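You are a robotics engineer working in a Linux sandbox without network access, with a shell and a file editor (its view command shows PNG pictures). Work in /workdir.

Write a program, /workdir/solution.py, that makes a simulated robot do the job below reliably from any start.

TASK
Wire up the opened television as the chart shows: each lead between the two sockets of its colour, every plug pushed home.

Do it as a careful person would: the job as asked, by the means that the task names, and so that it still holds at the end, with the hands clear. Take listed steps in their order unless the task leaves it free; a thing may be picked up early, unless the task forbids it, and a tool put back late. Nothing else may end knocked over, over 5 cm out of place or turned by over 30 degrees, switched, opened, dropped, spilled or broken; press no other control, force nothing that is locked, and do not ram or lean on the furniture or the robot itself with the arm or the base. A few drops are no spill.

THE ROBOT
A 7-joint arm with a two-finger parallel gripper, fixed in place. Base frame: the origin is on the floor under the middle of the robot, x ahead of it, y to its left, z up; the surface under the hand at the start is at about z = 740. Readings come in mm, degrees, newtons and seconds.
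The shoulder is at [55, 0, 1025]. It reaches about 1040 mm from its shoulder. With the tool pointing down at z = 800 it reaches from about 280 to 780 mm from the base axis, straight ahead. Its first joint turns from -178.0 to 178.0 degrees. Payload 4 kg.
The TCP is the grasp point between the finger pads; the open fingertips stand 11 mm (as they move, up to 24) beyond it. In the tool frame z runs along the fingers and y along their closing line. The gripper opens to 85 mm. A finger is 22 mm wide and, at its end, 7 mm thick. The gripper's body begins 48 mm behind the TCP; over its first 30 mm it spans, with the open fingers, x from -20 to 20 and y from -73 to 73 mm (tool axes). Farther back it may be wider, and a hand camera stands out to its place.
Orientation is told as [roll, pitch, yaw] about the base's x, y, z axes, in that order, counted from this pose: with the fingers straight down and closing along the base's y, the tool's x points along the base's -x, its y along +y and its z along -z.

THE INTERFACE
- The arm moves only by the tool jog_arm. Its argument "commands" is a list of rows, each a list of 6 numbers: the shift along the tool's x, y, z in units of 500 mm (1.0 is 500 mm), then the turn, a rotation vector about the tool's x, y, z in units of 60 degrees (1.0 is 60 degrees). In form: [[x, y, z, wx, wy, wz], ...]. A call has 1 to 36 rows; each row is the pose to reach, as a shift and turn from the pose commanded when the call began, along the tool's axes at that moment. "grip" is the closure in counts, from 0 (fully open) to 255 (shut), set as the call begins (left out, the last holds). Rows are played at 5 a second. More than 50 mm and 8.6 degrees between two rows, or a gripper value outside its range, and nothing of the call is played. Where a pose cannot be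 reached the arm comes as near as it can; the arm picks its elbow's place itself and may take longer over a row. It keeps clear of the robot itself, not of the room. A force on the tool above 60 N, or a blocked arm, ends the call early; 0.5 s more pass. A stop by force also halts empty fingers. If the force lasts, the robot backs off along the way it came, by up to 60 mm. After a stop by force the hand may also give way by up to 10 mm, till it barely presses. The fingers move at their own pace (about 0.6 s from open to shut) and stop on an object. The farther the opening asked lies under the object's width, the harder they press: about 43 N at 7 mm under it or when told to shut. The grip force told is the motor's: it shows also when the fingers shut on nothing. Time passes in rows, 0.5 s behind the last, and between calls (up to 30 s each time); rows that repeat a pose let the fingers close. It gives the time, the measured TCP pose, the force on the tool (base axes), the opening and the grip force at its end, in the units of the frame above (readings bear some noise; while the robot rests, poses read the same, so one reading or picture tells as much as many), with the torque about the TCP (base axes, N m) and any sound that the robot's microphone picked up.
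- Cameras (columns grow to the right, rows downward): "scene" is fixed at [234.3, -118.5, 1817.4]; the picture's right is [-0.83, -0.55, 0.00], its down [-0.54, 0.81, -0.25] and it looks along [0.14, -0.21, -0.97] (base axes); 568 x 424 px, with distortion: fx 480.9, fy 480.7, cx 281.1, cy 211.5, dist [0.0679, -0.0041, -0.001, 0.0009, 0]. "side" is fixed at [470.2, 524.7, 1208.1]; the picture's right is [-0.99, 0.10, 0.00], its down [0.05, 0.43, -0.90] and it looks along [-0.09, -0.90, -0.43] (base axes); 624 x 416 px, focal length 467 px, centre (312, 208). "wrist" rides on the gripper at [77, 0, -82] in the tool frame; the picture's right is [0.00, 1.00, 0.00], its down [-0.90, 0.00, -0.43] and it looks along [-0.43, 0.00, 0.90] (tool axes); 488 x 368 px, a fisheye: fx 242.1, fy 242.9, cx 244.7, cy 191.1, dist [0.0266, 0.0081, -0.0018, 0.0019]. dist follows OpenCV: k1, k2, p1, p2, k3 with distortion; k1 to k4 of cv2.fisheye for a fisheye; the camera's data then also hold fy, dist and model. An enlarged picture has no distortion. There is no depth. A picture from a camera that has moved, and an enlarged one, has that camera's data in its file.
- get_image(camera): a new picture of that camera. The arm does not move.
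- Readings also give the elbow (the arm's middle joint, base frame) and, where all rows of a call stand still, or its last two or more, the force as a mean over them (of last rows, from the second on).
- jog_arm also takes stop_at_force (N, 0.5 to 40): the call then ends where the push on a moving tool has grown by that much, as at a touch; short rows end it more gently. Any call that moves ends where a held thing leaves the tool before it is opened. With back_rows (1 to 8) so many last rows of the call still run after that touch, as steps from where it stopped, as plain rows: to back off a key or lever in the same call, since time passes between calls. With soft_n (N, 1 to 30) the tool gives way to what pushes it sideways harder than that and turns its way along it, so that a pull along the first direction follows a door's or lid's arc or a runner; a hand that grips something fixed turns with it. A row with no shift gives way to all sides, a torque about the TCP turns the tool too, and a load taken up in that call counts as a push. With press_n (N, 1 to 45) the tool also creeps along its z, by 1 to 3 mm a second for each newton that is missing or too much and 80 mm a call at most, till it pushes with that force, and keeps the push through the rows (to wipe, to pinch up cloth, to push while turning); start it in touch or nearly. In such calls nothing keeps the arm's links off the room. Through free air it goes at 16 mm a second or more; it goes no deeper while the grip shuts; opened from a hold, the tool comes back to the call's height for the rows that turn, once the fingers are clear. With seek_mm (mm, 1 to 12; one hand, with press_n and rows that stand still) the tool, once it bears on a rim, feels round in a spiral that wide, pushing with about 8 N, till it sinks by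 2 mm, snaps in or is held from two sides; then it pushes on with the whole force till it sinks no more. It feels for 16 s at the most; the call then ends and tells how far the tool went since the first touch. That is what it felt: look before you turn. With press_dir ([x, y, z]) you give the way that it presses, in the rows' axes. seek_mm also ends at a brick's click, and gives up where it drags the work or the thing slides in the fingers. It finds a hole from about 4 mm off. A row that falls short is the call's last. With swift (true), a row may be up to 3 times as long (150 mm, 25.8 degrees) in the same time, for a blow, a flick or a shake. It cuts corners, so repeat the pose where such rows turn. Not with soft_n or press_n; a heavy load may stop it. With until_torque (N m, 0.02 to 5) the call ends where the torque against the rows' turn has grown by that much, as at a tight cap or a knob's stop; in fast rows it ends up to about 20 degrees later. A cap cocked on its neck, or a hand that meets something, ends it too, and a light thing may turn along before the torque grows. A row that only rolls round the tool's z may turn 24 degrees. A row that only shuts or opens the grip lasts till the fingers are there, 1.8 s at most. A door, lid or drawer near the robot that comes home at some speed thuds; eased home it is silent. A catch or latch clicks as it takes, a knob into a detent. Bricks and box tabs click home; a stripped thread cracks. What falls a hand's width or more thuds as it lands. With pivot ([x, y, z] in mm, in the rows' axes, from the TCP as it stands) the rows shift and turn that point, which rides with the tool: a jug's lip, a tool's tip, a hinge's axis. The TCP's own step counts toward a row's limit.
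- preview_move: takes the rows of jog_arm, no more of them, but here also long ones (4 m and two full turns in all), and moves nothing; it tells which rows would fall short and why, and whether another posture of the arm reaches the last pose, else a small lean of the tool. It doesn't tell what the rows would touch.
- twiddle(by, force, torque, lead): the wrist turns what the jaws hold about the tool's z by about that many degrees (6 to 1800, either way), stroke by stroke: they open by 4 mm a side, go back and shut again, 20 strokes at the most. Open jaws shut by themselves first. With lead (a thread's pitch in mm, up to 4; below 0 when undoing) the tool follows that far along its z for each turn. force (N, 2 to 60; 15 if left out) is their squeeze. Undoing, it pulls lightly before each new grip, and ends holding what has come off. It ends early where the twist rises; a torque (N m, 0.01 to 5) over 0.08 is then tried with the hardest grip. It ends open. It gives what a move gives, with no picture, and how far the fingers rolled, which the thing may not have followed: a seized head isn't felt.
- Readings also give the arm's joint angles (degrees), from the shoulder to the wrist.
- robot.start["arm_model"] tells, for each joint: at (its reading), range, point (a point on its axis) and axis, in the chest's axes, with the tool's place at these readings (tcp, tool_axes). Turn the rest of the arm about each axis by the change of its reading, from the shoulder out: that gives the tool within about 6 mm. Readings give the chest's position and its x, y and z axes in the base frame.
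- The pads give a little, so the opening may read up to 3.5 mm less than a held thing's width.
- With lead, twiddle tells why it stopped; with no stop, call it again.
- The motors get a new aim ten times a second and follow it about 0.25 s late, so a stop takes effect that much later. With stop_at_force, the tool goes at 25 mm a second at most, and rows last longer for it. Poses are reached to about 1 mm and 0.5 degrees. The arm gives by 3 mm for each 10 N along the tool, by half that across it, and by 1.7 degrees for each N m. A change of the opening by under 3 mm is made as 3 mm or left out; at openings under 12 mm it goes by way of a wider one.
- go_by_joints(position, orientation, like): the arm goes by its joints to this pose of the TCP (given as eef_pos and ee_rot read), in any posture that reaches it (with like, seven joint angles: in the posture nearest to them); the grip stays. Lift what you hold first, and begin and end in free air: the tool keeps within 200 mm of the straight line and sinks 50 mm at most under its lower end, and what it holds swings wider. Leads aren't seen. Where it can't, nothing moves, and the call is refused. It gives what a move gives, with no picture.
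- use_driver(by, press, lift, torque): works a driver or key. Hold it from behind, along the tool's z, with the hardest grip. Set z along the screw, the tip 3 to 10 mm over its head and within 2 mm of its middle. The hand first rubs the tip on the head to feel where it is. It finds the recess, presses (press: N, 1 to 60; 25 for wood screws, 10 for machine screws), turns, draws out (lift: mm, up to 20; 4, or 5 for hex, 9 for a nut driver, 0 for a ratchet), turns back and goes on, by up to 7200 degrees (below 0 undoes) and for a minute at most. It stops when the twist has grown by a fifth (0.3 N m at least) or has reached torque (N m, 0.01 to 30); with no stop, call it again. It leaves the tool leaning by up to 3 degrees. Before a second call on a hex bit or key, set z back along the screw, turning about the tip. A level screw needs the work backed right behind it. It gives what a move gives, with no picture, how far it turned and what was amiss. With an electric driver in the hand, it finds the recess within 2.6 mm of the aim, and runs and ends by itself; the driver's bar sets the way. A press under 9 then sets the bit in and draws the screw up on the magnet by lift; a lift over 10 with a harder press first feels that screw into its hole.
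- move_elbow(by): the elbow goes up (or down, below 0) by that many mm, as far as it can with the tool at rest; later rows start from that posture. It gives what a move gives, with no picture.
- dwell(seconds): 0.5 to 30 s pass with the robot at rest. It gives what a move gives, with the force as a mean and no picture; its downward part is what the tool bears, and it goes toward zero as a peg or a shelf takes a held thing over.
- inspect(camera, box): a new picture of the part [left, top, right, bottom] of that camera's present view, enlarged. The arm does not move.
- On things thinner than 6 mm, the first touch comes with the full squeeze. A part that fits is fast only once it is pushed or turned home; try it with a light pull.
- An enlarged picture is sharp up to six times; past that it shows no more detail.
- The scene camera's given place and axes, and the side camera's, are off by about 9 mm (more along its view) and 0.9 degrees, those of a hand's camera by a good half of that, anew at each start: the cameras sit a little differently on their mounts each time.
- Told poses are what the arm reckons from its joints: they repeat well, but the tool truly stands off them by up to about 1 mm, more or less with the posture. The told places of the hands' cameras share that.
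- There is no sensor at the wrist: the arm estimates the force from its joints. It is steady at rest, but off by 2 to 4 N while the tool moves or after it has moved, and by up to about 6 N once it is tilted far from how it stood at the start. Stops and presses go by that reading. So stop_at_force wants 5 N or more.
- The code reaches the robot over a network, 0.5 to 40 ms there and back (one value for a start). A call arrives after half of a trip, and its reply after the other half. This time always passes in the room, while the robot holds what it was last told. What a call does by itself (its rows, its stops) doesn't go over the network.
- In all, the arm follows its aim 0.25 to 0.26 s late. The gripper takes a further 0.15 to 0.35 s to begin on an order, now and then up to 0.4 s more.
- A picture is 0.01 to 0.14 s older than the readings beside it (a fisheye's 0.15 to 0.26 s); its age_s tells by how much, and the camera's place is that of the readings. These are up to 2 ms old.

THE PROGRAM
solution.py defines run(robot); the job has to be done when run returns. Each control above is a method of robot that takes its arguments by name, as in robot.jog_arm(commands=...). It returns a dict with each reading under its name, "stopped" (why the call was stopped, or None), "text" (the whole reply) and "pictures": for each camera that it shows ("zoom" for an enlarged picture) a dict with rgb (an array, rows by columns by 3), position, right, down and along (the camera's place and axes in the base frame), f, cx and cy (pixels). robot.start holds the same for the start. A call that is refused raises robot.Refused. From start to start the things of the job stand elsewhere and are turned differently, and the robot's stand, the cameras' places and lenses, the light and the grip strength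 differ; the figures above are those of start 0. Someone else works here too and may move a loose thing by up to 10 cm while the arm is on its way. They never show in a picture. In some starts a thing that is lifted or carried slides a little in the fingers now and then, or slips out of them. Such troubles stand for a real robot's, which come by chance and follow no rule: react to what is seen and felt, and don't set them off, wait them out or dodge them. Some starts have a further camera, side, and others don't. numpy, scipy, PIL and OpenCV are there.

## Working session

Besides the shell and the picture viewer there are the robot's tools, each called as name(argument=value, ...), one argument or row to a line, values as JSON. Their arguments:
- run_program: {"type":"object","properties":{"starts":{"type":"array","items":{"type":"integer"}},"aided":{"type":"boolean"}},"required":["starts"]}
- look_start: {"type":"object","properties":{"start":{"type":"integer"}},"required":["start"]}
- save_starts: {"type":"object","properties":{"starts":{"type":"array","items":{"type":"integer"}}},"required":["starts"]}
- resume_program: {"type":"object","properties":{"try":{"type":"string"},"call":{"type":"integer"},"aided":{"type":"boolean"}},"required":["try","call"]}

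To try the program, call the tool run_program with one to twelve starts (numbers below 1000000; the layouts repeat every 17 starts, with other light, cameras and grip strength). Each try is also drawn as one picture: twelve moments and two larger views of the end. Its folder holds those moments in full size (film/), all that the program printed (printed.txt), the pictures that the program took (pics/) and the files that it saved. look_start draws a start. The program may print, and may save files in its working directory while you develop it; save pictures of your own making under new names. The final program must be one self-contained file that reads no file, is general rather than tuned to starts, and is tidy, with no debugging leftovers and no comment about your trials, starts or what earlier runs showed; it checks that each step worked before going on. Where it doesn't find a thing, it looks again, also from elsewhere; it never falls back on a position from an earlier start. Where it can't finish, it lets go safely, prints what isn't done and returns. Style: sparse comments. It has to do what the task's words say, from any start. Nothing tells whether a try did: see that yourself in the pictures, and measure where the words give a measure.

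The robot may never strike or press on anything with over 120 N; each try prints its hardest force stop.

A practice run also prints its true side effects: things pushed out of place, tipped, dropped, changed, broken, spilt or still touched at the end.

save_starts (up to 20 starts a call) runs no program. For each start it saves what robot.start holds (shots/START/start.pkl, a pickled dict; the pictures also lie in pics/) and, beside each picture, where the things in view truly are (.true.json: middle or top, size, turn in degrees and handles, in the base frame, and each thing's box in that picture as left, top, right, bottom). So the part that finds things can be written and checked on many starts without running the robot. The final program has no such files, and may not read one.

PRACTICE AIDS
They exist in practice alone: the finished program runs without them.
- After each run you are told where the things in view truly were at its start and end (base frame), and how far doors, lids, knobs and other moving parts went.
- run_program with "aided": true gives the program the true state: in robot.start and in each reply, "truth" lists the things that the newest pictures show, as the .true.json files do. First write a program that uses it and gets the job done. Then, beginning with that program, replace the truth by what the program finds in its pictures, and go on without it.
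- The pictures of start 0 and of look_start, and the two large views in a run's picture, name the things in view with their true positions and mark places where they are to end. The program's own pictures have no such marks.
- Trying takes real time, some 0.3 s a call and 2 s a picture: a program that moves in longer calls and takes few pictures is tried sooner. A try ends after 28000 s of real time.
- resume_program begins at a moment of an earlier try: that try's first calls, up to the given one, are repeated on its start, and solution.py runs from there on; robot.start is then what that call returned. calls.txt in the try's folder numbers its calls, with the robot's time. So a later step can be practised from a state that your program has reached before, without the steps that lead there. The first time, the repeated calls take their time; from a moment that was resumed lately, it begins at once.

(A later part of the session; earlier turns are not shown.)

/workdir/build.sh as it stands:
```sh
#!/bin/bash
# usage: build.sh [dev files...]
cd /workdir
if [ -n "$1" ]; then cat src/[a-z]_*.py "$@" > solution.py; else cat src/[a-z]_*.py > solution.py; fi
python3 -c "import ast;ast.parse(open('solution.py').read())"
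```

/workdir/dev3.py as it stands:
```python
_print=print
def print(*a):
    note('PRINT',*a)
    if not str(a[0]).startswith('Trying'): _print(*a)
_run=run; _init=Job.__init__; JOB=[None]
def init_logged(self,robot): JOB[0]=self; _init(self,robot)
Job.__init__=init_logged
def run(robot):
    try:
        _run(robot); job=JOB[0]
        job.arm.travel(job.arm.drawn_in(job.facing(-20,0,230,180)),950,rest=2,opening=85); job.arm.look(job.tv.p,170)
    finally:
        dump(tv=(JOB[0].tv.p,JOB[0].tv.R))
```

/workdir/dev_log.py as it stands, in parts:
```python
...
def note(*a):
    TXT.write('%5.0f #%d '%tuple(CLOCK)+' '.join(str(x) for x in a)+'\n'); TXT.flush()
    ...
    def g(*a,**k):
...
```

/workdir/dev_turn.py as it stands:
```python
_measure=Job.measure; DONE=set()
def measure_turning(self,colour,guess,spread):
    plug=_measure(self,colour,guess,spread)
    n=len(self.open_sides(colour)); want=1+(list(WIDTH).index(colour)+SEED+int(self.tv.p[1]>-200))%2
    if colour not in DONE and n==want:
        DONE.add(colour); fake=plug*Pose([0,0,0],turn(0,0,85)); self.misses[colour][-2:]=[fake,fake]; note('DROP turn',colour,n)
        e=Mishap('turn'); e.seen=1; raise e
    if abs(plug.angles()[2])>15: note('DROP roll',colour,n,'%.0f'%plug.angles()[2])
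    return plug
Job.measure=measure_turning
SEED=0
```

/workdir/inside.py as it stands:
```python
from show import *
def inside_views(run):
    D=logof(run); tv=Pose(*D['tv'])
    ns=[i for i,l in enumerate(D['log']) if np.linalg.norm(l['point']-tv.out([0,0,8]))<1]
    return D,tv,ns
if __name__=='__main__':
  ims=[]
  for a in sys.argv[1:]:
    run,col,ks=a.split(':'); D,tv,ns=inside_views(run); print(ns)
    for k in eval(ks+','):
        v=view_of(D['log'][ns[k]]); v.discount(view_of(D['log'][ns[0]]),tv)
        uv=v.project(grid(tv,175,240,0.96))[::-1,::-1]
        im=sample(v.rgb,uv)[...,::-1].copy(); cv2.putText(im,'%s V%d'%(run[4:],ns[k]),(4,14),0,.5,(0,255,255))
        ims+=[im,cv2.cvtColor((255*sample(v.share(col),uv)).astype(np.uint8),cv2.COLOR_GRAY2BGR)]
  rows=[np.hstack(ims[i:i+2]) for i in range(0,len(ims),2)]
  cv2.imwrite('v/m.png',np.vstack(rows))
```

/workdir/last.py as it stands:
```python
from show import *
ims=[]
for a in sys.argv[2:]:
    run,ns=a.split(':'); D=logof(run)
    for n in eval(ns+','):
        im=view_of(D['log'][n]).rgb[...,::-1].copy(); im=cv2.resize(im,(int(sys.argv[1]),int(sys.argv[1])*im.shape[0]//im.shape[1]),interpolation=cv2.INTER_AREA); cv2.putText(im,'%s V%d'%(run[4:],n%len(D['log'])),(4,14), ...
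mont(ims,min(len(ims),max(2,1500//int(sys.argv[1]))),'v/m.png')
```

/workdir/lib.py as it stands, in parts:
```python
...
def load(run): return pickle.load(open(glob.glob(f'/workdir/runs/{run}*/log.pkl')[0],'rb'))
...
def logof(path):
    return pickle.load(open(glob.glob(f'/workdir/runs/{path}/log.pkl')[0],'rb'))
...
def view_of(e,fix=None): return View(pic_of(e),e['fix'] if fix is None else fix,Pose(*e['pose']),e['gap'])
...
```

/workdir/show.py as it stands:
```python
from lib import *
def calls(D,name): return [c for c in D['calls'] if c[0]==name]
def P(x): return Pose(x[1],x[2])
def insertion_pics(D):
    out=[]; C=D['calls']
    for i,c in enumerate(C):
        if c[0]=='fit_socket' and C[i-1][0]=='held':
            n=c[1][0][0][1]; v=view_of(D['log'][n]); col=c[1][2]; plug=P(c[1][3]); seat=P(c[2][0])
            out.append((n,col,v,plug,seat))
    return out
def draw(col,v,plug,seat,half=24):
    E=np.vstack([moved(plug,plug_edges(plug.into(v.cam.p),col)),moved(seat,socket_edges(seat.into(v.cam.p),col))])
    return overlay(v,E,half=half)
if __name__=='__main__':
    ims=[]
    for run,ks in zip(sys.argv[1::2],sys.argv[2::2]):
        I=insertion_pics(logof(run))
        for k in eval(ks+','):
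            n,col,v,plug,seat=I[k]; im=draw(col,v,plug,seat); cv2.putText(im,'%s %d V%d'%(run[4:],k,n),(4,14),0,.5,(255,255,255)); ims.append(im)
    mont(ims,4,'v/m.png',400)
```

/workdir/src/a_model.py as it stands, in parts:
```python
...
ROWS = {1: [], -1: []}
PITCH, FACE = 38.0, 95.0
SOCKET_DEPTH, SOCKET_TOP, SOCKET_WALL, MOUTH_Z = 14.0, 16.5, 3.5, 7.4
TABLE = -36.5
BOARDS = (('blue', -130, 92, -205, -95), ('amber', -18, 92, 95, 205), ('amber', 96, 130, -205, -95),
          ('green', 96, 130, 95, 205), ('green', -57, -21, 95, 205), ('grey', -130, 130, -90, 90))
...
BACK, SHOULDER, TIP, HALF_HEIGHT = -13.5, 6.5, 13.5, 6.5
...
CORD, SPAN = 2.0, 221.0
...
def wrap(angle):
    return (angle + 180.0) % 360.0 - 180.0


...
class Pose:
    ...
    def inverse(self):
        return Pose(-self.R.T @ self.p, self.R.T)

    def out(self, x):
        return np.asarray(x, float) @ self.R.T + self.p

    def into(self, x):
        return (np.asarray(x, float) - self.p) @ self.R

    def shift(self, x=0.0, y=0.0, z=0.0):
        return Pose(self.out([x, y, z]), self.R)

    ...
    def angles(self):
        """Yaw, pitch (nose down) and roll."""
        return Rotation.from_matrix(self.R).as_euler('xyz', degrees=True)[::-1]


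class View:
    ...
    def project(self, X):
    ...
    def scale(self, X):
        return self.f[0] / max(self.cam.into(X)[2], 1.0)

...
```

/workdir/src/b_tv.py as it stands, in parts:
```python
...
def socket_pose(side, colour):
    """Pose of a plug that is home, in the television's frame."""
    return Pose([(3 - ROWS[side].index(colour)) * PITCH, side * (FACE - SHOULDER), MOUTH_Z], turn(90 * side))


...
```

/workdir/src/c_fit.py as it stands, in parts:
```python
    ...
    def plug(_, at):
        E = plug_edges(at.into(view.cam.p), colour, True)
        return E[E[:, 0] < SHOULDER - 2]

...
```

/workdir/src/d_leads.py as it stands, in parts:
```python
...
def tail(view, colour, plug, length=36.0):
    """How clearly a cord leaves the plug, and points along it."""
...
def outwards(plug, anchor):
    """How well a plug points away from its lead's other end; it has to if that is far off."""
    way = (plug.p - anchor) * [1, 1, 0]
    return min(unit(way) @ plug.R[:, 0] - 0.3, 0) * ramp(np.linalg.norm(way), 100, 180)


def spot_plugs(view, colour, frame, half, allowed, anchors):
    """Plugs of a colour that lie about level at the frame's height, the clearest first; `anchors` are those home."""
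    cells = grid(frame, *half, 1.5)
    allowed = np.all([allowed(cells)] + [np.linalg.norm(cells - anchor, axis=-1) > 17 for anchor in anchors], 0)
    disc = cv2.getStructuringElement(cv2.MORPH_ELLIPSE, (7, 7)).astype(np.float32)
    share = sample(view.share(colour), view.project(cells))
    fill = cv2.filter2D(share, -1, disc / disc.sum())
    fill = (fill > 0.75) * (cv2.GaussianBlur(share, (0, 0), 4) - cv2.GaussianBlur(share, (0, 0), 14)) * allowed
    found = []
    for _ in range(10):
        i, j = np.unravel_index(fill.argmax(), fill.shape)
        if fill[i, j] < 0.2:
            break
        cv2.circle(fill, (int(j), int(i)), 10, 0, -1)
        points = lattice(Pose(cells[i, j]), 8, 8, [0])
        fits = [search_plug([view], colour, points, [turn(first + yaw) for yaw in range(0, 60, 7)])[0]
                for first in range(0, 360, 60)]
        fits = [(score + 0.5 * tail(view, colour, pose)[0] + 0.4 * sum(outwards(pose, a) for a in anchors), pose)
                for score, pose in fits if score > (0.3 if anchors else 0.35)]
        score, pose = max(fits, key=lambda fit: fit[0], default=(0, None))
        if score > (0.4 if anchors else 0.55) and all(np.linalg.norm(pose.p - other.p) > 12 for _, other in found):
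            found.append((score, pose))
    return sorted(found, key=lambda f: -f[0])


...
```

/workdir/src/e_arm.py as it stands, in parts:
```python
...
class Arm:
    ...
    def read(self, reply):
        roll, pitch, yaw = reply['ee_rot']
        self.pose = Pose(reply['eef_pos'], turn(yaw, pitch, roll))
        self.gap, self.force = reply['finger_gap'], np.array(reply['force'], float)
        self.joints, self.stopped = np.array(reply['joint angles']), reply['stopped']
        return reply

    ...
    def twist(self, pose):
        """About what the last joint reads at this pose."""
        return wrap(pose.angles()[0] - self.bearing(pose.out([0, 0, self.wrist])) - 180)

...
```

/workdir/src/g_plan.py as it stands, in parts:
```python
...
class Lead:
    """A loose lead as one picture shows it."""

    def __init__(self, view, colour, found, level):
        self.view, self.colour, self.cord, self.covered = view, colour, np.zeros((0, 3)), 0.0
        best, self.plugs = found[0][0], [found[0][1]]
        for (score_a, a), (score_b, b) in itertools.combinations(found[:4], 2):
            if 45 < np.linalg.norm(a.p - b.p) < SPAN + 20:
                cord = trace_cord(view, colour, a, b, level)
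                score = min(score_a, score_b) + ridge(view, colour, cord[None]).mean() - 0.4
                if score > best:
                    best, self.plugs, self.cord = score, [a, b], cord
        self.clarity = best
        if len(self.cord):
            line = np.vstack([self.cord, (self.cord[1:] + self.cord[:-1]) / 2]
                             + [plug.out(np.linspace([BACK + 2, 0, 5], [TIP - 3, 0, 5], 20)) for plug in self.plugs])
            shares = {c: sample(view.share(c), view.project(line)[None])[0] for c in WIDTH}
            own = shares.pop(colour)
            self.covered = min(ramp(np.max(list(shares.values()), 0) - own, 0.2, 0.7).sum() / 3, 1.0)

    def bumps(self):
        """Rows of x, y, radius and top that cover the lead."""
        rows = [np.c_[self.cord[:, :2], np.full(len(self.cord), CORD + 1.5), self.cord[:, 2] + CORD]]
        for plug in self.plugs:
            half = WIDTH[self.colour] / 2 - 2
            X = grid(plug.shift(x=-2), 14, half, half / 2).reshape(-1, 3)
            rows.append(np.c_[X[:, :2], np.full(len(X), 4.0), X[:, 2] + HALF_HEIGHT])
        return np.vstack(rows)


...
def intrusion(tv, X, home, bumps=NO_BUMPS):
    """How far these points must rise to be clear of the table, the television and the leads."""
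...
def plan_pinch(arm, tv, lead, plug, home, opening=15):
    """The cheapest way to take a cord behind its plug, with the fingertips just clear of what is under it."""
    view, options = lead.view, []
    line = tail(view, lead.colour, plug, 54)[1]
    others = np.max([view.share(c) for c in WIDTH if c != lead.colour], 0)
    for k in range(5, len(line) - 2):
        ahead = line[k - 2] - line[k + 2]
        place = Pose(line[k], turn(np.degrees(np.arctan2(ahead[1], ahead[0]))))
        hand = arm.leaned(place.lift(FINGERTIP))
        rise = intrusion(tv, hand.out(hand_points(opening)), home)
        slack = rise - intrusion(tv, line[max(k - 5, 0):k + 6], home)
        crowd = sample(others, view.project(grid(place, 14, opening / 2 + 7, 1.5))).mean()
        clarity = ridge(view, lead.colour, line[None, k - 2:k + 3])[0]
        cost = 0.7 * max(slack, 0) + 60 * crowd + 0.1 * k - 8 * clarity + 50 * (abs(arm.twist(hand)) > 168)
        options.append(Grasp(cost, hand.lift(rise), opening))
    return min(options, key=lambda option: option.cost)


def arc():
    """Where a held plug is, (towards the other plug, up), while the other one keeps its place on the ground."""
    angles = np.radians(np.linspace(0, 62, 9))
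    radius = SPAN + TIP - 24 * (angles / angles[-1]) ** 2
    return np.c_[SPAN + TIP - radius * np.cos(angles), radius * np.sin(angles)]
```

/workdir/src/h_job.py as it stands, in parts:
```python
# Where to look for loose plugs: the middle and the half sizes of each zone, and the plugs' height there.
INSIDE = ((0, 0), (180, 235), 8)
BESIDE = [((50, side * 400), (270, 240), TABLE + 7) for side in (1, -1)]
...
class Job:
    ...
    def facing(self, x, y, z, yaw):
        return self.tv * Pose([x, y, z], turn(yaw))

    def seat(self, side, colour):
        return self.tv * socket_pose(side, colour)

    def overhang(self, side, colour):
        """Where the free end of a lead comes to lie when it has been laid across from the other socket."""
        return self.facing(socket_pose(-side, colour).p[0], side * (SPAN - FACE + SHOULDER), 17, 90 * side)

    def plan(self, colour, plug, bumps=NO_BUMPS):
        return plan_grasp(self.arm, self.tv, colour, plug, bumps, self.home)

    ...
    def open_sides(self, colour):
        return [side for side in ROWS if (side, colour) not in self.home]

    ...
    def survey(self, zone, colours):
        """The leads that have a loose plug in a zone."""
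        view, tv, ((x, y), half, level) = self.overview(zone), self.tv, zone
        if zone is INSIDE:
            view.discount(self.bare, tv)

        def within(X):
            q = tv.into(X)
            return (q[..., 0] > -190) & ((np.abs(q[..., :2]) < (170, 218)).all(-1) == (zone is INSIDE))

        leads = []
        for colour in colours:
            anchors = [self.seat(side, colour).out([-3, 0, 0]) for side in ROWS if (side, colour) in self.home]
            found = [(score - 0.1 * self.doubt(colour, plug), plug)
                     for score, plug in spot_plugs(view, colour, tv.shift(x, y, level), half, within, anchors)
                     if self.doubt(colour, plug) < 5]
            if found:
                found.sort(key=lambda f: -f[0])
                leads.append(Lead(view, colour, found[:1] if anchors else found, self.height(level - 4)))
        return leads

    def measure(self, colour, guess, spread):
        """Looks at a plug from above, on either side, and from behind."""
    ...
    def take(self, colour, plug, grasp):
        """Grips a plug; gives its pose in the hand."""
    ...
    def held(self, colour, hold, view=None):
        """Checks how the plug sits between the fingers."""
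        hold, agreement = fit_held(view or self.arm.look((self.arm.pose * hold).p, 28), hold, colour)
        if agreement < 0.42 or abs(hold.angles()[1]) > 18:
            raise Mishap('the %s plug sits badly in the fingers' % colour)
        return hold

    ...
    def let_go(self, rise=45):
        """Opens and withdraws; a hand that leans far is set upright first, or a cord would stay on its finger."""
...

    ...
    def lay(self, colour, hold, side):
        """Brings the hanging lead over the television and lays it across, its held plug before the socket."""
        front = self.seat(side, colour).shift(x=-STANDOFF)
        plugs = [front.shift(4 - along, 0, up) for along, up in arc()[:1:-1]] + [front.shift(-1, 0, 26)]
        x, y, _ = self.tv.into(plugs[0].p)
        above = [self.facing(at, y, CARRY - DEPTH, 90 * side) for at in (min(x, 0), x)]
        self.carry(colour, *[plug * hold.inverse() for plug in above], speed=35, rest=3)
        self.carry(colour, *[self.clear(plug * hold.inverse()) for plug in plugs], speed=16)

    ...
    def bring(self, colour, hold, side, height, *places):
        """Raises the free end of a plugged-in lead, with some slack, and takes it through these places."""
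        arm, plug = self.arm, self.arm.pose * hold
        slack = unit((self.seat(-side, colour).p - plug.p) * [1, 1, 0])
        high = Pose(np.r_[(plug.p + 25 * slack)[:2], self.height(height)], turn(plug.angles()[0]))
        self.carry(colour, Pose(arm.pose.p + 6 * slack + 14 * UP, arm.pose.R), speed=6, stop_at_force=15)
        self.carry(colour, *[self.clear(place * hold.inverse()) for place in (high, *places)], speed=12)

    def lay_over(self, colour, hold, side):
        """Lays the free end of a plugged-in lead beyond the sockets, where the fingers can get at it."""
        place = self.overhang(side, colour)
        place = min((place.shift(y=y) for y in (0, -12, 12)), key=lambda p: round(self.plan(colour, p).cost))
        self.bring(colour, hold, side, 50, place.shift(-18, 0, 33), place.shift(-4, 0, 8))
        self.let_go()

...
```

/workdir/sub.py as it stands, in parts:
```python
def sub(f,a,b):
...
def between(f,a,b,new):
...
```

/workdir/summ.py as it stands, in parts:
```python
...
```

View /workdir/v/m.png

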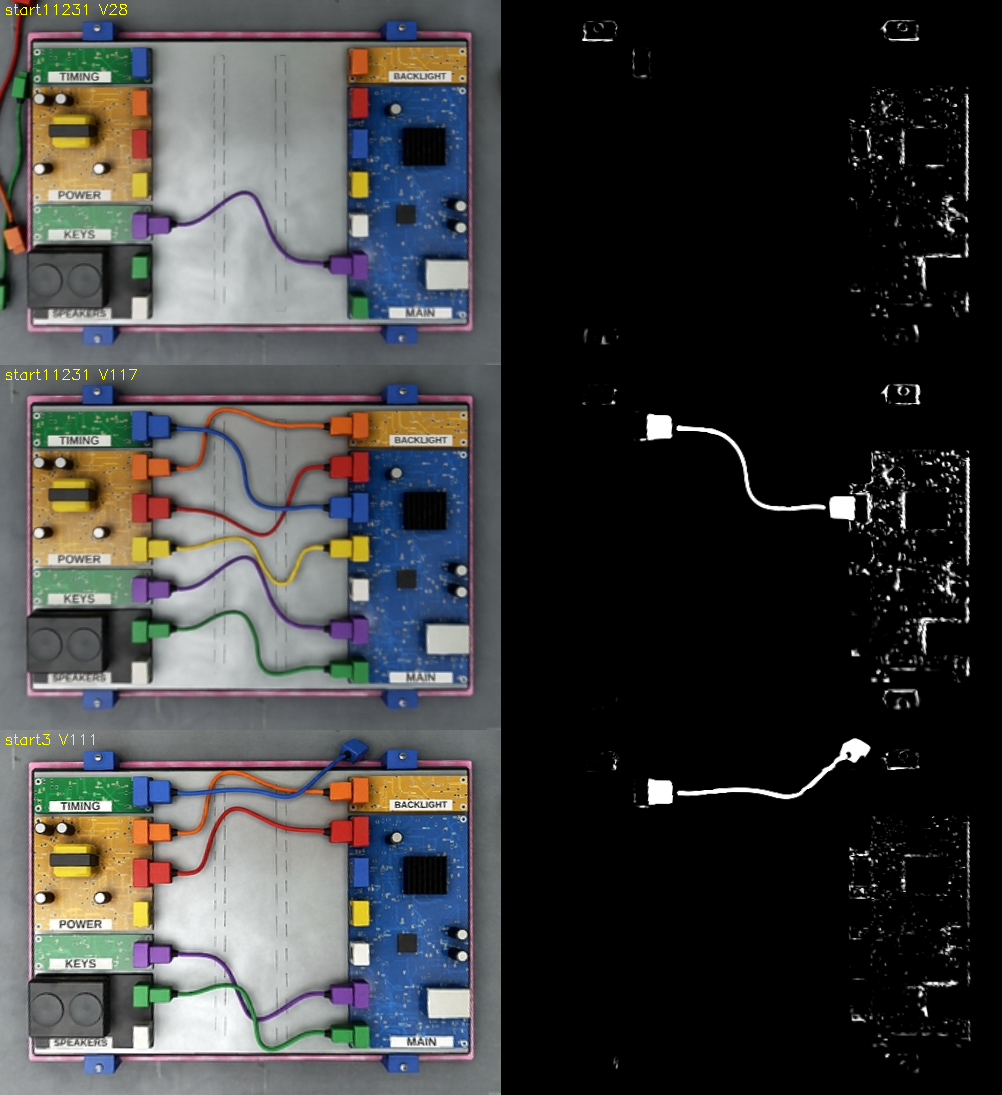

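```bash
cd /workdir; ./build.sh dev_log.py dev_turn.py dev3.py
```

```text
(no output)
```

run_program(
  starts=[20,22],
)

```text
start 20: the program ran to its end; ended at 820 s after 545 calls; force stops 0; side effects: none; picture: runs/032_start20/film.png
truly, at the start (base frame, mm): red lead middle [362.0, 283.0, 744.0]; red plug middle [252.0, 288.0, 746.0], turned 86.0 degrees; red plug middle [473.0, 279.0, 747.0], turned -91.0 degrees; green lead middle [428.0, 281.0, 743.0]; green plug middle [325.0, 322.0, 746.0], turned 68.0 degrees; green plug middle [530.0, 239.0, 746.0], turned -111.0 degrees; orange lead middle [364.0, 366.0, 744.0]; orange plug middle [257.0, 339.0, 746.0], turned 104.0 degrees; orange plug middle [471.0, 392.0, 747.0], turned -76.0 degrees; purple lead middle [433.0, 384.0, 743.0]; purple plug middle [333.0, 432.0, 746.0], turned 65.0 degrees; purple plug middle [532.0, 337.0, 746.0], turned -115.0 degrees; yellow lead middle [399.0, -284.0, 743.0]; yellow plug middle [289.0, -289.0, 746.0], turned 93.0 degrees; yellow plug middle [510.0, -279.0, 746.0], turned -87.0 degrees; blue lead middle [511.0, -293.0, 743.0]
truly, at the end (base frame, mm): red lead middle [475.0, 7.0, 777.0]; red plug middle [438.0, 88.0, 784.0], turned 0.0 degrees; red plug middle [476.0, -88.0, 785.0], turned 179.0 degrees; green lead middle [323.0, -4.0, 779.0]; green plug middle [324.0, 88.0, 785.0], turned 1.0 degrees; green plug middle [286.0, -88.0, 785.0], turned 180.0 degrees; orange lead middle [513.0, 8.0, 778.0]; orange plug middle [476.0, 88.0, 785.0], turned 1.0 degrees; orange plug middle [514.0, -88.0, 784.0], turned 179.0 degrees; purple lead middle [326.0, 0.0, 776.0]; purple plug middle [324.0, -88.0, 784.0], turned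 -179.0 degrees; purple plug middle [362.0, 88.0, 785.0], turned -1.0 degrees; yellow lead middle [395.0, -3.0, 778.0]; yellow plug middle [400.0, 88.0, 784.0], turned 0.0 degrees; yellow plug middle [400.0, -88.0, 785.0], turned -180.0 degrees; blue lead middle [477.0, 0.0, 779.0]

start 22: the program ran to its end; ended at 1163 s after 730 calls; force stops 0; side effects: none; picture: runs/032_start22/film.png
truly, at the start (base frame, mm): red lead middle [437.0, -133.0, 743.0]; red plug middle [346.0, -70.0, 746.0], turned 55.0 degrees; red plug middle [527.0, -197.0, 746.0], turned -125.0 degrees; green lead middle [554.0, -142.0, 743.0]; green plug middle [479.0, -61.0, 746.0], turned 44.0 degrees; green plug middle [630.0, -222.0, 746.0], turned -134.0 degrees; orange lead middle [501.0, -111.0, 745.0]; orange plug middle [401.0, -63.0, 746.0], turned 60.0 degrees; orange plug middle [605.0, -144.0, 747.0], turned -100.0 degrees; purple lead middle [651.0, -60.0, 743.0]; purple plug middle [581.0, 26.0, 746.0], turned 39.0 degrees; purple plug middle [720.0, -146.0, 746.0], turned -141.0 degrees; yellow lead middle [59.0, -584.0, 743.0]; yellow plug middle [30.0, -477.0, 746.0], turned 15.0 degrees; yellow plug middle [88.0, -691.0, 746.0], turned -165.0 degrees; blue lead middle [105.0, -642.0, 745.0]
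truly, at the end (base frame, mm): red lead middle [340.0, -401.0, 779.0]; red plug middle [372.0, -318.0, 784.0], turned -45.0 degrees; red plug middle [274.0, -470.0, 784.0], turned 135.0 degrees; green lead middle [206.0, -273.0, 777.0]; green plug middle [140.0, -335.0, 784.0], turned 136.0 degrees; green plug middle [292.0, -237.0, 785.0], turned -45.0 degrees; orange lead middle [332.0, -414.0, 777.0]; orange plug middle [301.0, -497.0, 784.0], turned 135.0 degrees; orange plug middle [399.0, -345.0, 784.0], turned -46.0 degrees; purple lead middle [252.0, -324.0, 777.0]; purple plug middle [319.0, -264.0, 784.0], turned -45.0 degrees; purple plug middle [166.0, -362.0, 785.0], turned 135.0 degrees; yellow lead middle [270.0, -350.0, 778.0]; yellow plug middle [221.0, -416.0, 785.0], turned 135.0 degrees; yellow plug middle [346.0, -291.0, 785.0], turned -44.0 degrees; blue lead middle [379.0, -465.0, 765.0]
```

```bash
cd /workdir; python3 summ.py 032 | cut -c1-130; cat runs/032*/printed.txt
```

```text
032_start20 t 819 gape -0.7..0.3 none 0  orR:4~7 orL:7 puL:4~8 puR:6 reR:7 reL:2~7 grL:6 grR:6 blL:6 blR:2~7 yeL:6 yeR:6 whL:7 whR
       54 #34 DROP turn red 2
       75 #46 DROP turn orange 2
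      182 #114 DROP turn purple 2
      418 #265 DROP turn green 1
      432 #272    pinch -> P(30.89 0.00 -22.00|0.0 0.0 0.0) F[-0.9 -0.2  0. ] gap 3.1 P(322.80 -102.20 817.30|-84.
      530 #339 DROP turn blue 1
      546 #346    pinch -> P(67.39 0.00 -22.00|0.0 0.0 0.0) F[-0.3 -1.3  1. ] gap 2.7 P(513.10 -66.40 815.10|-74.3
      640 #412 DROP turn yellow 1
      655 #419    pinch -> P(32.23 0.00 -22.00|0.0 0.0 0.0) F[-0.1 -1.1  0.5] gap 3.1 P(399.30 -100.90 817.20|-83.
      703 #458 DROP turn white 2
032_start22 t 1161 gape -0.3..0.7 none 0  orR:2~7 orL:6 puL:2~7 puR:6 reR:2~7 reL:1~6 grL:6 grR:6 whL:6 whR:6 blL:6 yeL:7 yeR:7
       98 #62 DROP turn orange 1
      112 #69    pinch -> P(53.76 0.00 -22.00|0.0 0.0 0.0) F[0.1 0.  1.1] gap 2.0 P(421.40 -378.30 801.50|49.8 0.2
      209 #135 DROP turn purple 1
      222 #141    pinch -> P(46.56 0.00 -22.00|0.0 0.0 0.0) F[0.2 0.4 0.9] gap 2.3 P(189.70 -376.60 801.60|-137.2 
      270 #179 DROP turn green 2
      338 #219 DROP turn red 1
      351 #225    pinch -> P(68.08 0.00 -22.00|0.0 0.0 0.0) F[-0.1  0.2  0.5] gap 3.2 P(384.20 -361.40 814.90|52.4
      496 #322 DROP turn blue 2
      556 #360 DROP turn white 1
      571 #367    pinch -> P(67.71 0.00 -22.00|0.0 0.0 0.0) F[1.1 1.4 0. ] gap 3.2 P(151.00 -316.00 814.70|-130.4 
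      613 #400 > move_in  L(blue cov0.0 cl1.89 [[201.0, -694.0], [9.0, -588.0]]) P(9.04 -588.13 746.75|148.0 0.0 0
      622 #404    pinch -> P(31.18 0.00 -22.00|0.0 0.0 0.0) F[0.7 0.9 1.7] gap 2.3 P(36.00 -603.80 764.30|154.5 0.
      658 #421 DROP roll blue 2 -89
      658 #421 MISHAP take the blue plug lies on its side gap 32.0
      674 #431 DROP roll blue 2 90
      674 #431 MISHAP take the blue plug lies on its side gap 32.0
      683 #436 > move_in  L(blue cov0.0 cl1.53 [[412.0, -381.0], [256.0, -535.0]]) P(255.76 -535.50 784.24|-138.0 
      692 #440    pinch -> P(31.68 0.00 -22.00|0.0 0.0 0.0) F[2.  0.9 1.6] gap 2.9 P(279.30 -514.30 817.20|-138.0 
      774 #484 MISHAP measure the blue plug is not where it was seen gap 31.6
      788 #493 MISHAP measure the blue plug is not where it was seen gap 32.0
      805 #504 MISHAP measure the blue plug is not where it was seen gap 32.0
      823 #513 MISHAP pinch the fingers did not close on the blue cord gap 0.0
      842 #522 MISHAP pinch the fingers did not close on the blue cord gap 0.0
      860 #531 MISHAP pinch the fingers did not close on the blue cord gap 0.0
      878 #541 MISHAP locate the free end of the blue lead is not to be seen gap 85.2
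      894 #553 DROP turn yellow 2
      985 #615 MISHAP measure the blue plug is not where it was seen gap 31.6
      999 #624 MISHAP measure the blue plug is not where it was seen gap 32.0
     1015 #635 MISHAP measure the blue plug is not where it was seen gap 32.0
     1034 #644 MISHAP pinch the fingers did not close on the blue cord gap 0.0
     1052 #653 MISHAP pinch the fingers did not close on the blue cord gap 0.0
     1070 #662 MISHAP pinch the fingers did not close on the blue cord gap 0.0
     1089 #672 MISHAP locate the free end of the blue lead is not to be seen gap 84.8
     1098 #680 MISHAP measure the blue plug is not where it was seen gap 32.0
     1111 #689 MISHAP measure the blue plug is not where it was seen gap 31.6
     1127 #699 MISHAP measure the blue plug is not where it was seen gap 32.0
```

```bash
cd /workdir; grep -n "locate ->\|plan_pinch\|> pinch" runs/032_start22/log.txt | awk '$2>760' | cut -c1-170 | head -12; python3 - <<'EOF'
from show import *
D=logof('032_start22')
print([(i,l['tag'][:3]) for i,l in enumerate(D['log']) if 140<i<185])
EOF
python3 last.py 500 032_start22:-1 > /dev/null; cp v/m.png v/m0.png
```

```text
365:  781 #487    locate -> L(blue cov0.0 cl1.31 [[336.0, -549.0]]) 
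374:  797 #498    locate -> L(blue cov0.0 cl1.22 [[336.0, -548.0]]) 
383:  814 #509    locate -> L(blue cov0.0 cl1.10 [[336.0, -549.0]]) 
384:  814 #509 > pinch  L(blue cov0.0 cl1.10 [[336.0, -549.0]]) P(336.26 -548.76 784.23|-113.0 0.0 0.0)
385:  814 #509    plan_pinch -> G(8.3 P(347.83 -519.46 787.44|-109.2 0.0 0.0) o15) 
393:  832 #518    locate -> L(blue cov0.0 cl1.02 [[338.0, -550.0]]) 
394:  832 #518 > pinch  L(blue cov0.0 cl1.02 [[338.0, -550.0]]) P(338.26 -549.76 784.23|-106.0 0.0 0.0)
395:  832 #518    plan_pinch -> G(8.3 P(347.71 -519.70 787.44|-109.8 0.0 0.0) o15) 
403:  850 #527    locate -> L(blue cov0.0 cl0.91 [[338.0, -550.0]]) 
404:  850 #527 > pinch  L(blue cov0.0 cl0.91 [[338.0, -550.0]]) P(338.26 -549.76 784.23|-106.0 0.0 0.0)
405:  850 #527    plan_pinch -> G(8.3 P(347.71 -519.70 787.44|-109.8 0.0 0.0) o15) 
479:  992 #618    locate -> L(blue cov0.0 cl1.30 [[336.0, -548.0]]) 
[(141, 'mea'), (142, 'mea'), (143, 'sur'), (144, 'mea'), (145, 'mea'), (146, 'mea'), (147, 'sur'), (148, 'sur'), (149, 'sur'), (150, 'sur'), (151, 'sur'), (152, 'sur'), (153, 'sur'), (154, 'sur'), (155, 'mea'), (156, 'mea'), (157, 'mea'), (158, 'sur'), (159, 'sur'), (160, 'mea'), (161, 'mea'), (162, 'mea'), (163, 'tak'), (164, 'ins'), (165, 'ins'), (166, 'sec'), (167, 'mea'), (168, 'mea'), (169, 'mea'), (170, 'tak'), (171, 'ins'), (172, 'ins'), (173, 'sec'), (174, 'mea'), (175, 'mea'), (176, 'mea'), (177, 'sur'), (178, 'mea'), (179, 'mea'), (180, 'mea'), (181, 'sur'), (182, 'mea'), (183, 'mea'), (184, 'mea')]
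```

View /workdir/v/m0.png

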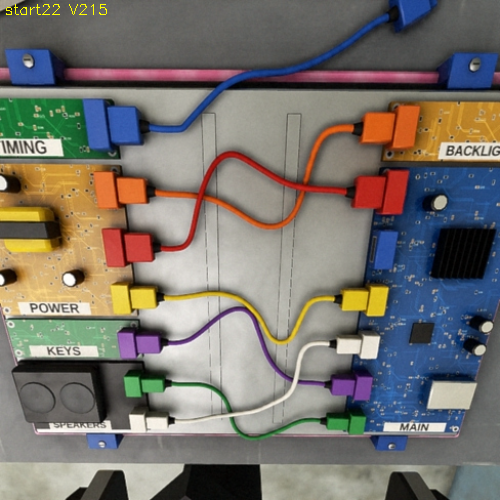

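```bash
cd /workdir; cat > t24.py <<'EOF'
from show import *
import glob,re
S=collections.defaultdict(list)
for d in sorted(sum([glob.glob('runs/%s*'%p) for p in sys.argv[1:]],[])):
    try: D=logof(d[5:]); tv=Pose(*D['tv'])
    except Exception as e: continue
    seen=set()
    for c in D['calls']:
        if c[0]=='measure' and c[1][3]==20 and abs(tv.into(c[1][2][1])[2]-17)<0.1 and c[1][1] not in seen:
            seen.add(c[1][1]); g=tv.inverse()*P(c[1][2]); p=tv.inverse()*P(c[2])
            S[c[1][1],round(g.p[0]),round(g.p[1])].append(np.r_[p.p,wrap(p.angles()[0]-g.angles()[0]),p.angles()[1:]])
for k,v in sorted(S.items()):
    v=np.array(v); print(k,len(v),'x %.0f..%.0f y %.0f..%.0f z %.0f..%.0f yaw %.0f..%.0f pitch %.0f..%.0f roll %.0f..%.0f'%tuple(np.c_[v.min(0),v.max(0)].ravel()),'sd x %.1f'%v[:,0].std())
EOF
python3 t24.py 019 021 027 031
```

```text
('blue', 114, -133) 12 x 107..119 y -133..-132 z 15..18 yaw -3..1 pitch 4..8 roll -3..5 sd x 3.8
('blue', 114, -132) 11 x 110..119 y -133..-131 z 13..17 yaw -3..2 pitch 6..8 roll 2..7 sd x 2.6
('green', -76, -133) 9 x -84..-73 y -133..-132 z 15..16 yaw -4..0 pitch 7..8 roll 0..4 sd x 3.2
('green', -76, -132) 15 x -79..-73 y -133..-131 z 14..17 yaw -2..0 pitch 6..8 roll -0..4 sd x 2.1
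('orange', 114, 132) 15 x 109..122 y 131..134 z 16..21 yaw -4..5 pitch -1..9 roll -2..5 sd x 3.3
('orange', 114, 133) 9 x 112..118 y 132..133 z 17..18 yaw -2..-0 pitch 5..8 roll 1..4 sd x 2.1
('purple', -38, -133) 11 x -60..-34 y -133..-130 z 6..17 yaw -10..1 pitch -2..8 roll -1..5 sd x 7.8
('purple', -38, -132) 13 x -56..-34 y -133..-131 z 8..17 yaw -8..1 pitch -4..9 roll -1..4 sd x 6.3
('red', 38, -133) 1 x 54..54 y -131..-131 z 14..14 yaw 5..5 pitch 10..10 roll 2..2 sd x 0.0
('red', 76, 132) 13 x 58..95 y 131..133 z 6..17 yaw -8..7 pitch -4..15 roll -2..4 sd x 8.6
('red', 76, 133) 10 x 71..81 y 132..133 z 14..17 yaw -3..2 pitch 7..11 roll -2..4 sd x 3.2
('white', -114, -133) 11 x -116..-111 y -133..-132 z 15..16 yaw -1..0 pitch 5..7 roll -1..4 sd x 1.4
('white', -114, -132) 13 x -117..-112 y -134..-131 z 15..17 yaw -3..-0 pitch 5..7 roll -2..5 sd x 1.2
('yellow', 0, -133) 13 x -1..3 y -133..-132 z 15..17 yaw -1..0 pitch 7..10 roll -0..5 sd x 1.0
('yellow', 0, -132) 11 x -0..3 y -133..-131 z 15..17 yaw -1..1 pitch 6..8 roll -1..4 sd x 1.0
```

```bash
cd /workdir; python3 - <<'EOF'
from sub import *
sub('a_model.py',"TABLE = -36.5\n","TABLE, FAR_LIMIT = -36.5, 109.0\n")
sub('h_job.py','''        return self.facing(socket_pose(-side, colour).p[0], side * (SPAN - FACE + SHOULDER), 17, 90 * side)
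''','''        x = min(socket_pose(-side, colour).p[0], FAR_LIMIT)
        return self.facing(x, side * (SPAN - FACE + SHOULDER), 17, 90 * side)
''')
sub('h_job.py','''        plugs = [front.shift(4 - along, 0, up) for along, up in arc()[:1:-1]] + [front.shift(-1, 0, 26)]
''','''        slant = front.into(self.overhang(-side, colour).p)[1] / arc()[-1, 0]
        plugs = [front.shift(4 - along, slant * along, up) for along, up in arc()[:1:-1]] + [front.shift(-1, 0, 26)]
''')
sub('h_job.py',"plug.p + 25 * slack","plug.p + max(25, height / 2) * slack")
sub('h_job.py','''        self.bring(colour, hold, side, 50, place.shift(-18, 0, 33), place.shift(-4, 0, 8))
''','''        height = max(50, 35 + 0.55 * hold.p[0])
        self.bring(colour, hold, side, height, place.shift(7 - height / 2, 0, height - 17), place.shift(-4, 0, 8))
''')
sub('h_job.py','''            anchors = [self.seat(side, colour).out([-3, 0, 0]) for side in ROWS if (side, colour) in self.home]
''','''            anchors = [self.seat(side, colour) for side in ROWS if (side, colour) in self.home]
''')
sub('h_job.py',"found[:1] if anchors else found, self","found, anchors, self")
sub('d_leads.py',"way = (plug.p - anchor) *","way = (plug.p - anchor.p) *")
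sub('d_leads.py',"[np.linalg.norm(cells - anchor, axis=-1) > 17 for anchor in anchors]","[np.linalg.norm(a.shift(-3).into(cells), axis=-1) > 17 for a in anchors]")
between('g_plan.py','    """A loose lead as one','            if 45 <','''    """A lead as one picture shows it: a loose plug first, then the other one if the cord leads to it."""

    def __init__(self, view, colour, found, anchors, level):
        self.view, self.colour, self.cord, self.covered = view, colour, np.zeros((0, 3)), 0.0
        best, self.plugs = found[0][0], [found[0][1]]
        pairs = [(end, (np.inf, anchor)) for end in found[:4] for anchor in anchors]
        for (score_a, a), (score_b, b) in pairs or itertools.combinations(found[:4], 2):
''')
sub('g_plan.py','''    def bumps(self):''','''    def behind(self, plug):
        """Points along the cord from this plug on."""
        if len(self.cord):
            return self.cord[::1 if plug is self.plugs[0] else -1][:42]
        return tail(self.view, self.colour, plug, 54)[1]

    def bumps(self):''')
between('g_plan.py',"    view, options = lead.view, []","    others =",'''    view, line, options = lead.view, lead.behind(plug), []
''')
sub('g_plan.py','''        cost = 0.7 * max(slack, 0) + 60 * crowd + 0.1 * k - 8 * clarity + 50 * (abs(arm.twist(hand)) > 168)
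''','''        # A cord that is far from the height it was traced at is not quite where it seems to be.
        parallax = max(abs(intrusion(tv, line[k:k + 1], home)) - 14, 0)
        cost = 0.7 * max(slack, 0) + 60 * crowd + 0.15 * k - 8 * clarity + parallax + 50 * (abs(arm.twist(hand)) > 168)
''')
EOF
cat > t25.py <<'EOF'
from inside import *
import re
ims=[]
for a in sys.argv[1:]:
    run,want=a.split(':'); want=eval(want+',')
    D,tv,ns=inside_views(run); home=set()
    class R: start=pickle.load(open('shots/%d/start.pkl'%(int(run.split('start')[1])%17),'rb'))
    job=Job(R); job.tv=tv; job.bare=view_of(D['log'][ns[0]]); job.home=home
    k=0
    for l in open(f'runs/{run}/log.txt').read().splitlines():
        m=re.search(r'gape +(-?1) (\w+) -> (\S+)',l)
        if m: (home.add if m[3]!='None' and float(m[3])<1.2 else home.discard)((int(m[1]),m[2]))
        m=re.search(r'> survey +\[\[0, 0\].*\[(.*)\]$',l)
        if m:
            k+=1
            if ns[k] not in want: continue
            job.overview=lambda z:view_of(D['log'][ns[k]])
            for x in job.survey(INSIDE,m[1].split(', ')):
                g=plan_pinch(job.arm,tv,x,x.plugs[0],home); v=x.view; im=v.rgb[...,::-1].copy()
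                for p in v.project(x.cord): cv2.circle(im,tuple(np.round(p).astype(int)),1,(255,255,255),-1)
                tips=g.hand.out([[s,y,-24] for y in (-8,8) for s in (-11,11)]); uv=np.round(v.project(tips)).astype(int)
                for i in (0,2): cv2.line(im,tuple(uv[i]),tuple(uv[i+1]),(255,0,255),2)
                c=np.round(v.project(tv.out([20,0,0]))).astype(int); h=int(230*v.scale(tv.p)); im=im[max(c[1]-int(h*.85),0):c[1]+int(h*.65),max(c[0]-h,0):c[0]+h]
                ims.append(cv2.resize(im,(480,360))); print(run,ns[k],x.colour,'%.2f'%x.clarity,len(x.plugs),'cost %.1f'%g.cost,tv.into(g.hand.p),np.linalg.norm((g.hand.p-x.plugs[0].p)[:2]).round())
cv2.imwrite('v/m.png',np.vstack([np.hstack((ims+[0*ims[0]]*2)[i:i+3]) for i in range(0,len(ims),3)]))
EOF
python3 t25.py 032_start22:139,143 025_start3:85,106,111,202 025_start6:142,168 027_start11231:49,69
```

```text
032_start22 139 blue 1.91 2 cost 28.9 [154.98 -55.14  19.2 ] 50.0
032_start22 143 blue 1.92 2 cost 28.9 [154.35 -54.43  19.2 ] 50.0
025_start3 85 green 1.92 2 cost 0.8 [-83.18 -58.83  19.2 ] 76.0
025_start3 106 blue 2.05 2 cost 1.4 [112.23 -61.24  19.2 ] 73.0
025_start3 111 blue 1.27 2 cost 3.6 [112.19 -43.4   19.2 ] 63.0
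025_start3 202 blue 1.98 2 cost -5.8 [120.27  64.73  19.2 ] 29.0
025_start6 142 blue 1.24 2 cost 3.2 [112.97 -39.92  19.2 ] 68.0
025_start6 168 blue 1.60 2 cost 3.6 [112.92 -41.36  19.2 ] 77.0
027_start11231 49 orange 1.83 2 cost -7.2 [106.13 -41.29  19.2 ] 29.0
027_start11231 69 orange 2.05 2 cost -3.8 [131.1   60.26  19.2 ] 68.0
```

View /workdir/v/m.png

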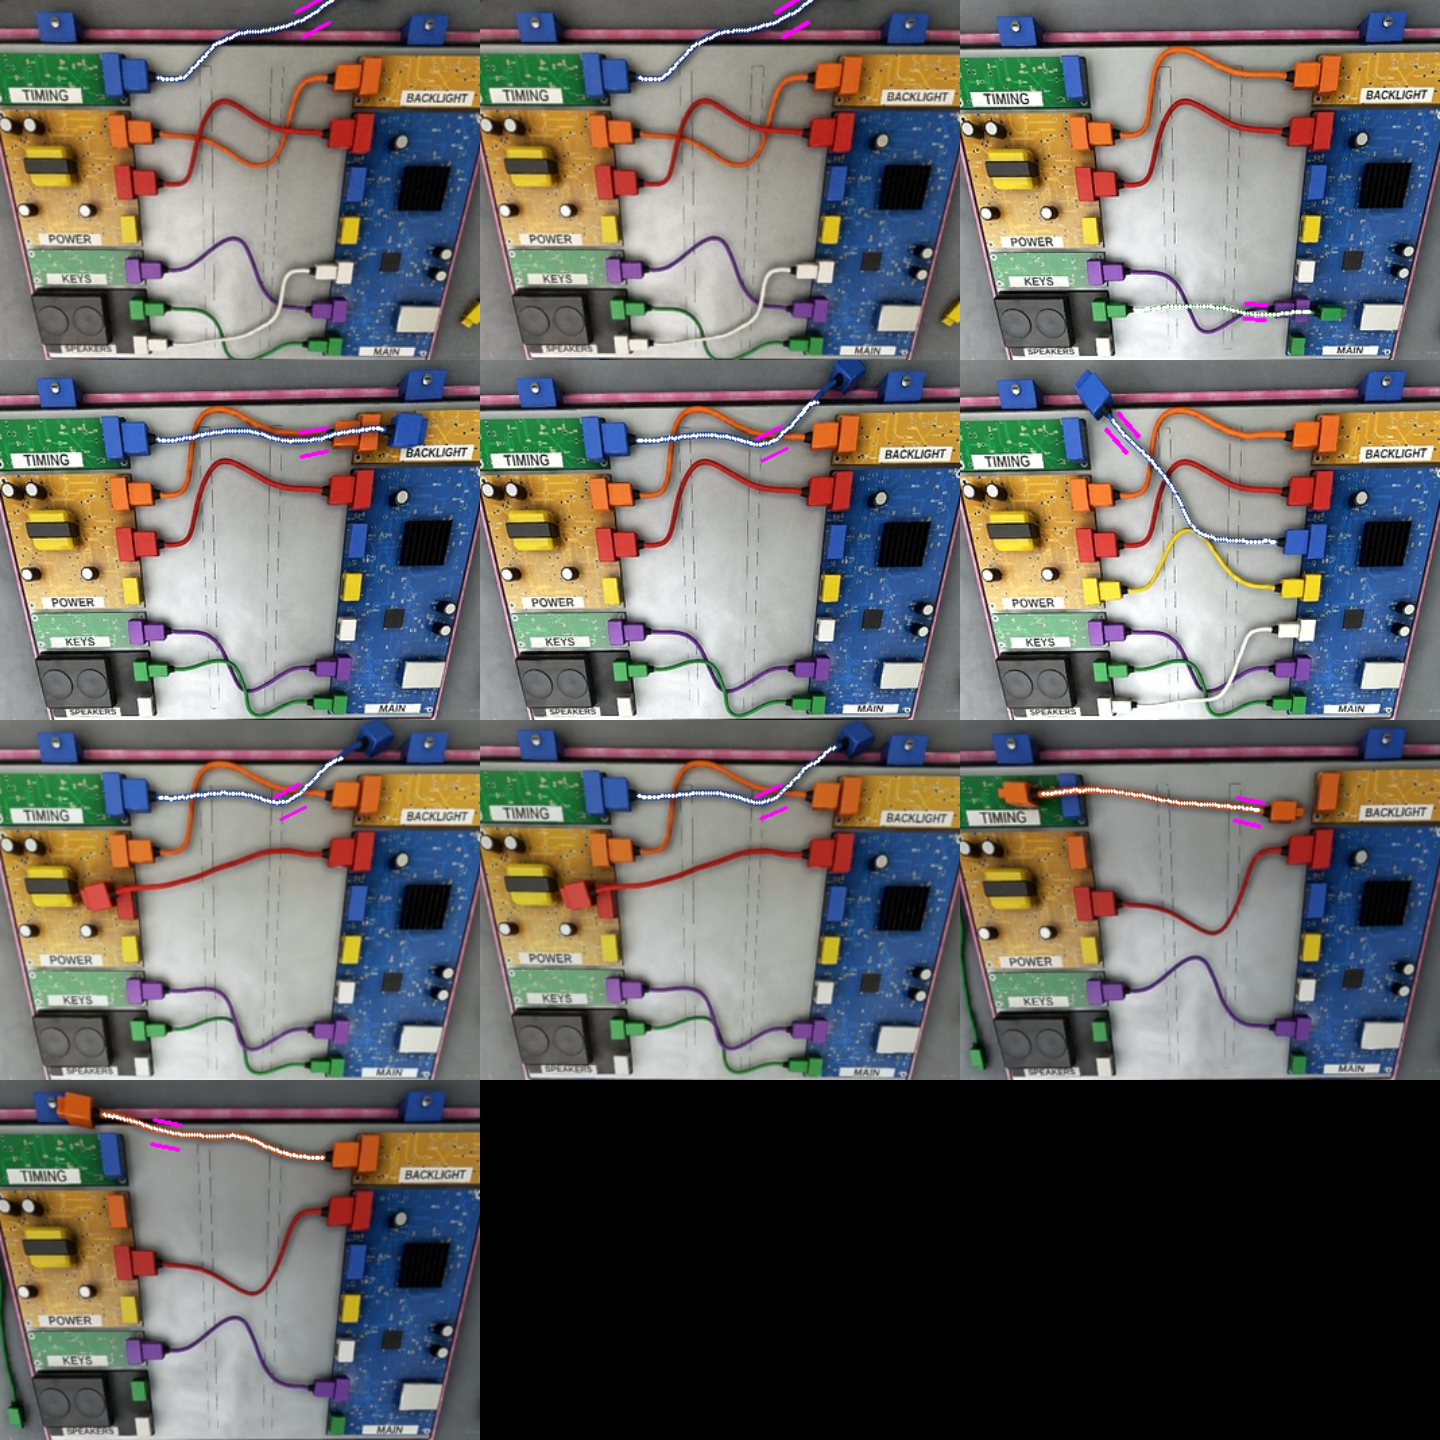

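```bash
cd /workdir; python3 - <<'EOF'
from sub import *
sub('g_plan.py',"else -1][:42]","else -1][:56]")
sub('g_plan.py',"+ 8 * clarity" if 0 else "- 8 * clarity + parallax + 50","- 8 * clarity + 2 * parallax + 50")
sub('h_job.py',"        height = max(50, 35 + 0.55 * hold.p[0])\n","        height = np.interp(hold.p[0], (30, 70, 125), (50, 72, 45))\n")
sub('h_job.py',"(np.abs(q[..., :2]) < (170, 218)).all(-1)","(np.abs(q[..., :2]) < (190, 218)).all(-1)")
sub('h_job.py',"INSIDE = ((0, 0), (180, 235), 8)","INSIDE = ((0, 0), (200, 235), 8)")
EOF
sed -i 's/\\\[\\\[0, 0\\\]/\\[\\[0, 0\\]/' t25.py; python3 t25.py 032_start22:139,143
cat > dev_rim.py <<'EOF'
_finish=Job.finish; DONE=set(); _work=Job.work
def finish_rim(self,colour):
    if colour not in DONE:
        DONE.add(colour); (side,)=self.open_sides(colour); rng=np.random.default_rng(int(self.arm.lens['rgb'].sum())%1000+len(DONE))
        o=self.overhang(side,colour); plug=self.measure(colour,o,20); hold=self.held(colour,self.take(colour,plug,self.plan(colour,plug)))
        x0=self.tv.into(o.p)[0]; s=np.sign(x0); x=s*rng.uniform(148,175 if s>0 else 165); dx=x-x0
        y=side*(np.sqrt(215**2-dx**2)-88.5); yaw=np.degrees(np.arctan2(y+side*88.5,dx*1.5))
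        self.bring(colour,hold,side,40,self.facing(x,y,30,yaw),self.facing(x,y,12,yaw)); self.let_go(); note('DROP rim',colour,round(x),round(y))
    return _finish(self,colour)
Job.finish=finish_rim
def work_some(self):
    for c in ('red','yellow','purple'): self.tries[c]=99
    _work(self)
Job.work=work_some
EOF
./build.sh dev_log.py dev_rim.py dev3.py
```

```text
032_start22 139 blue 1.93 2 cost 0.9 [140.81   6.74  19.2 ] 112.0
032_start22 143 blue 1.93 2 cost 0.7 [140.55   6.38  19.2 ] 112.0
```

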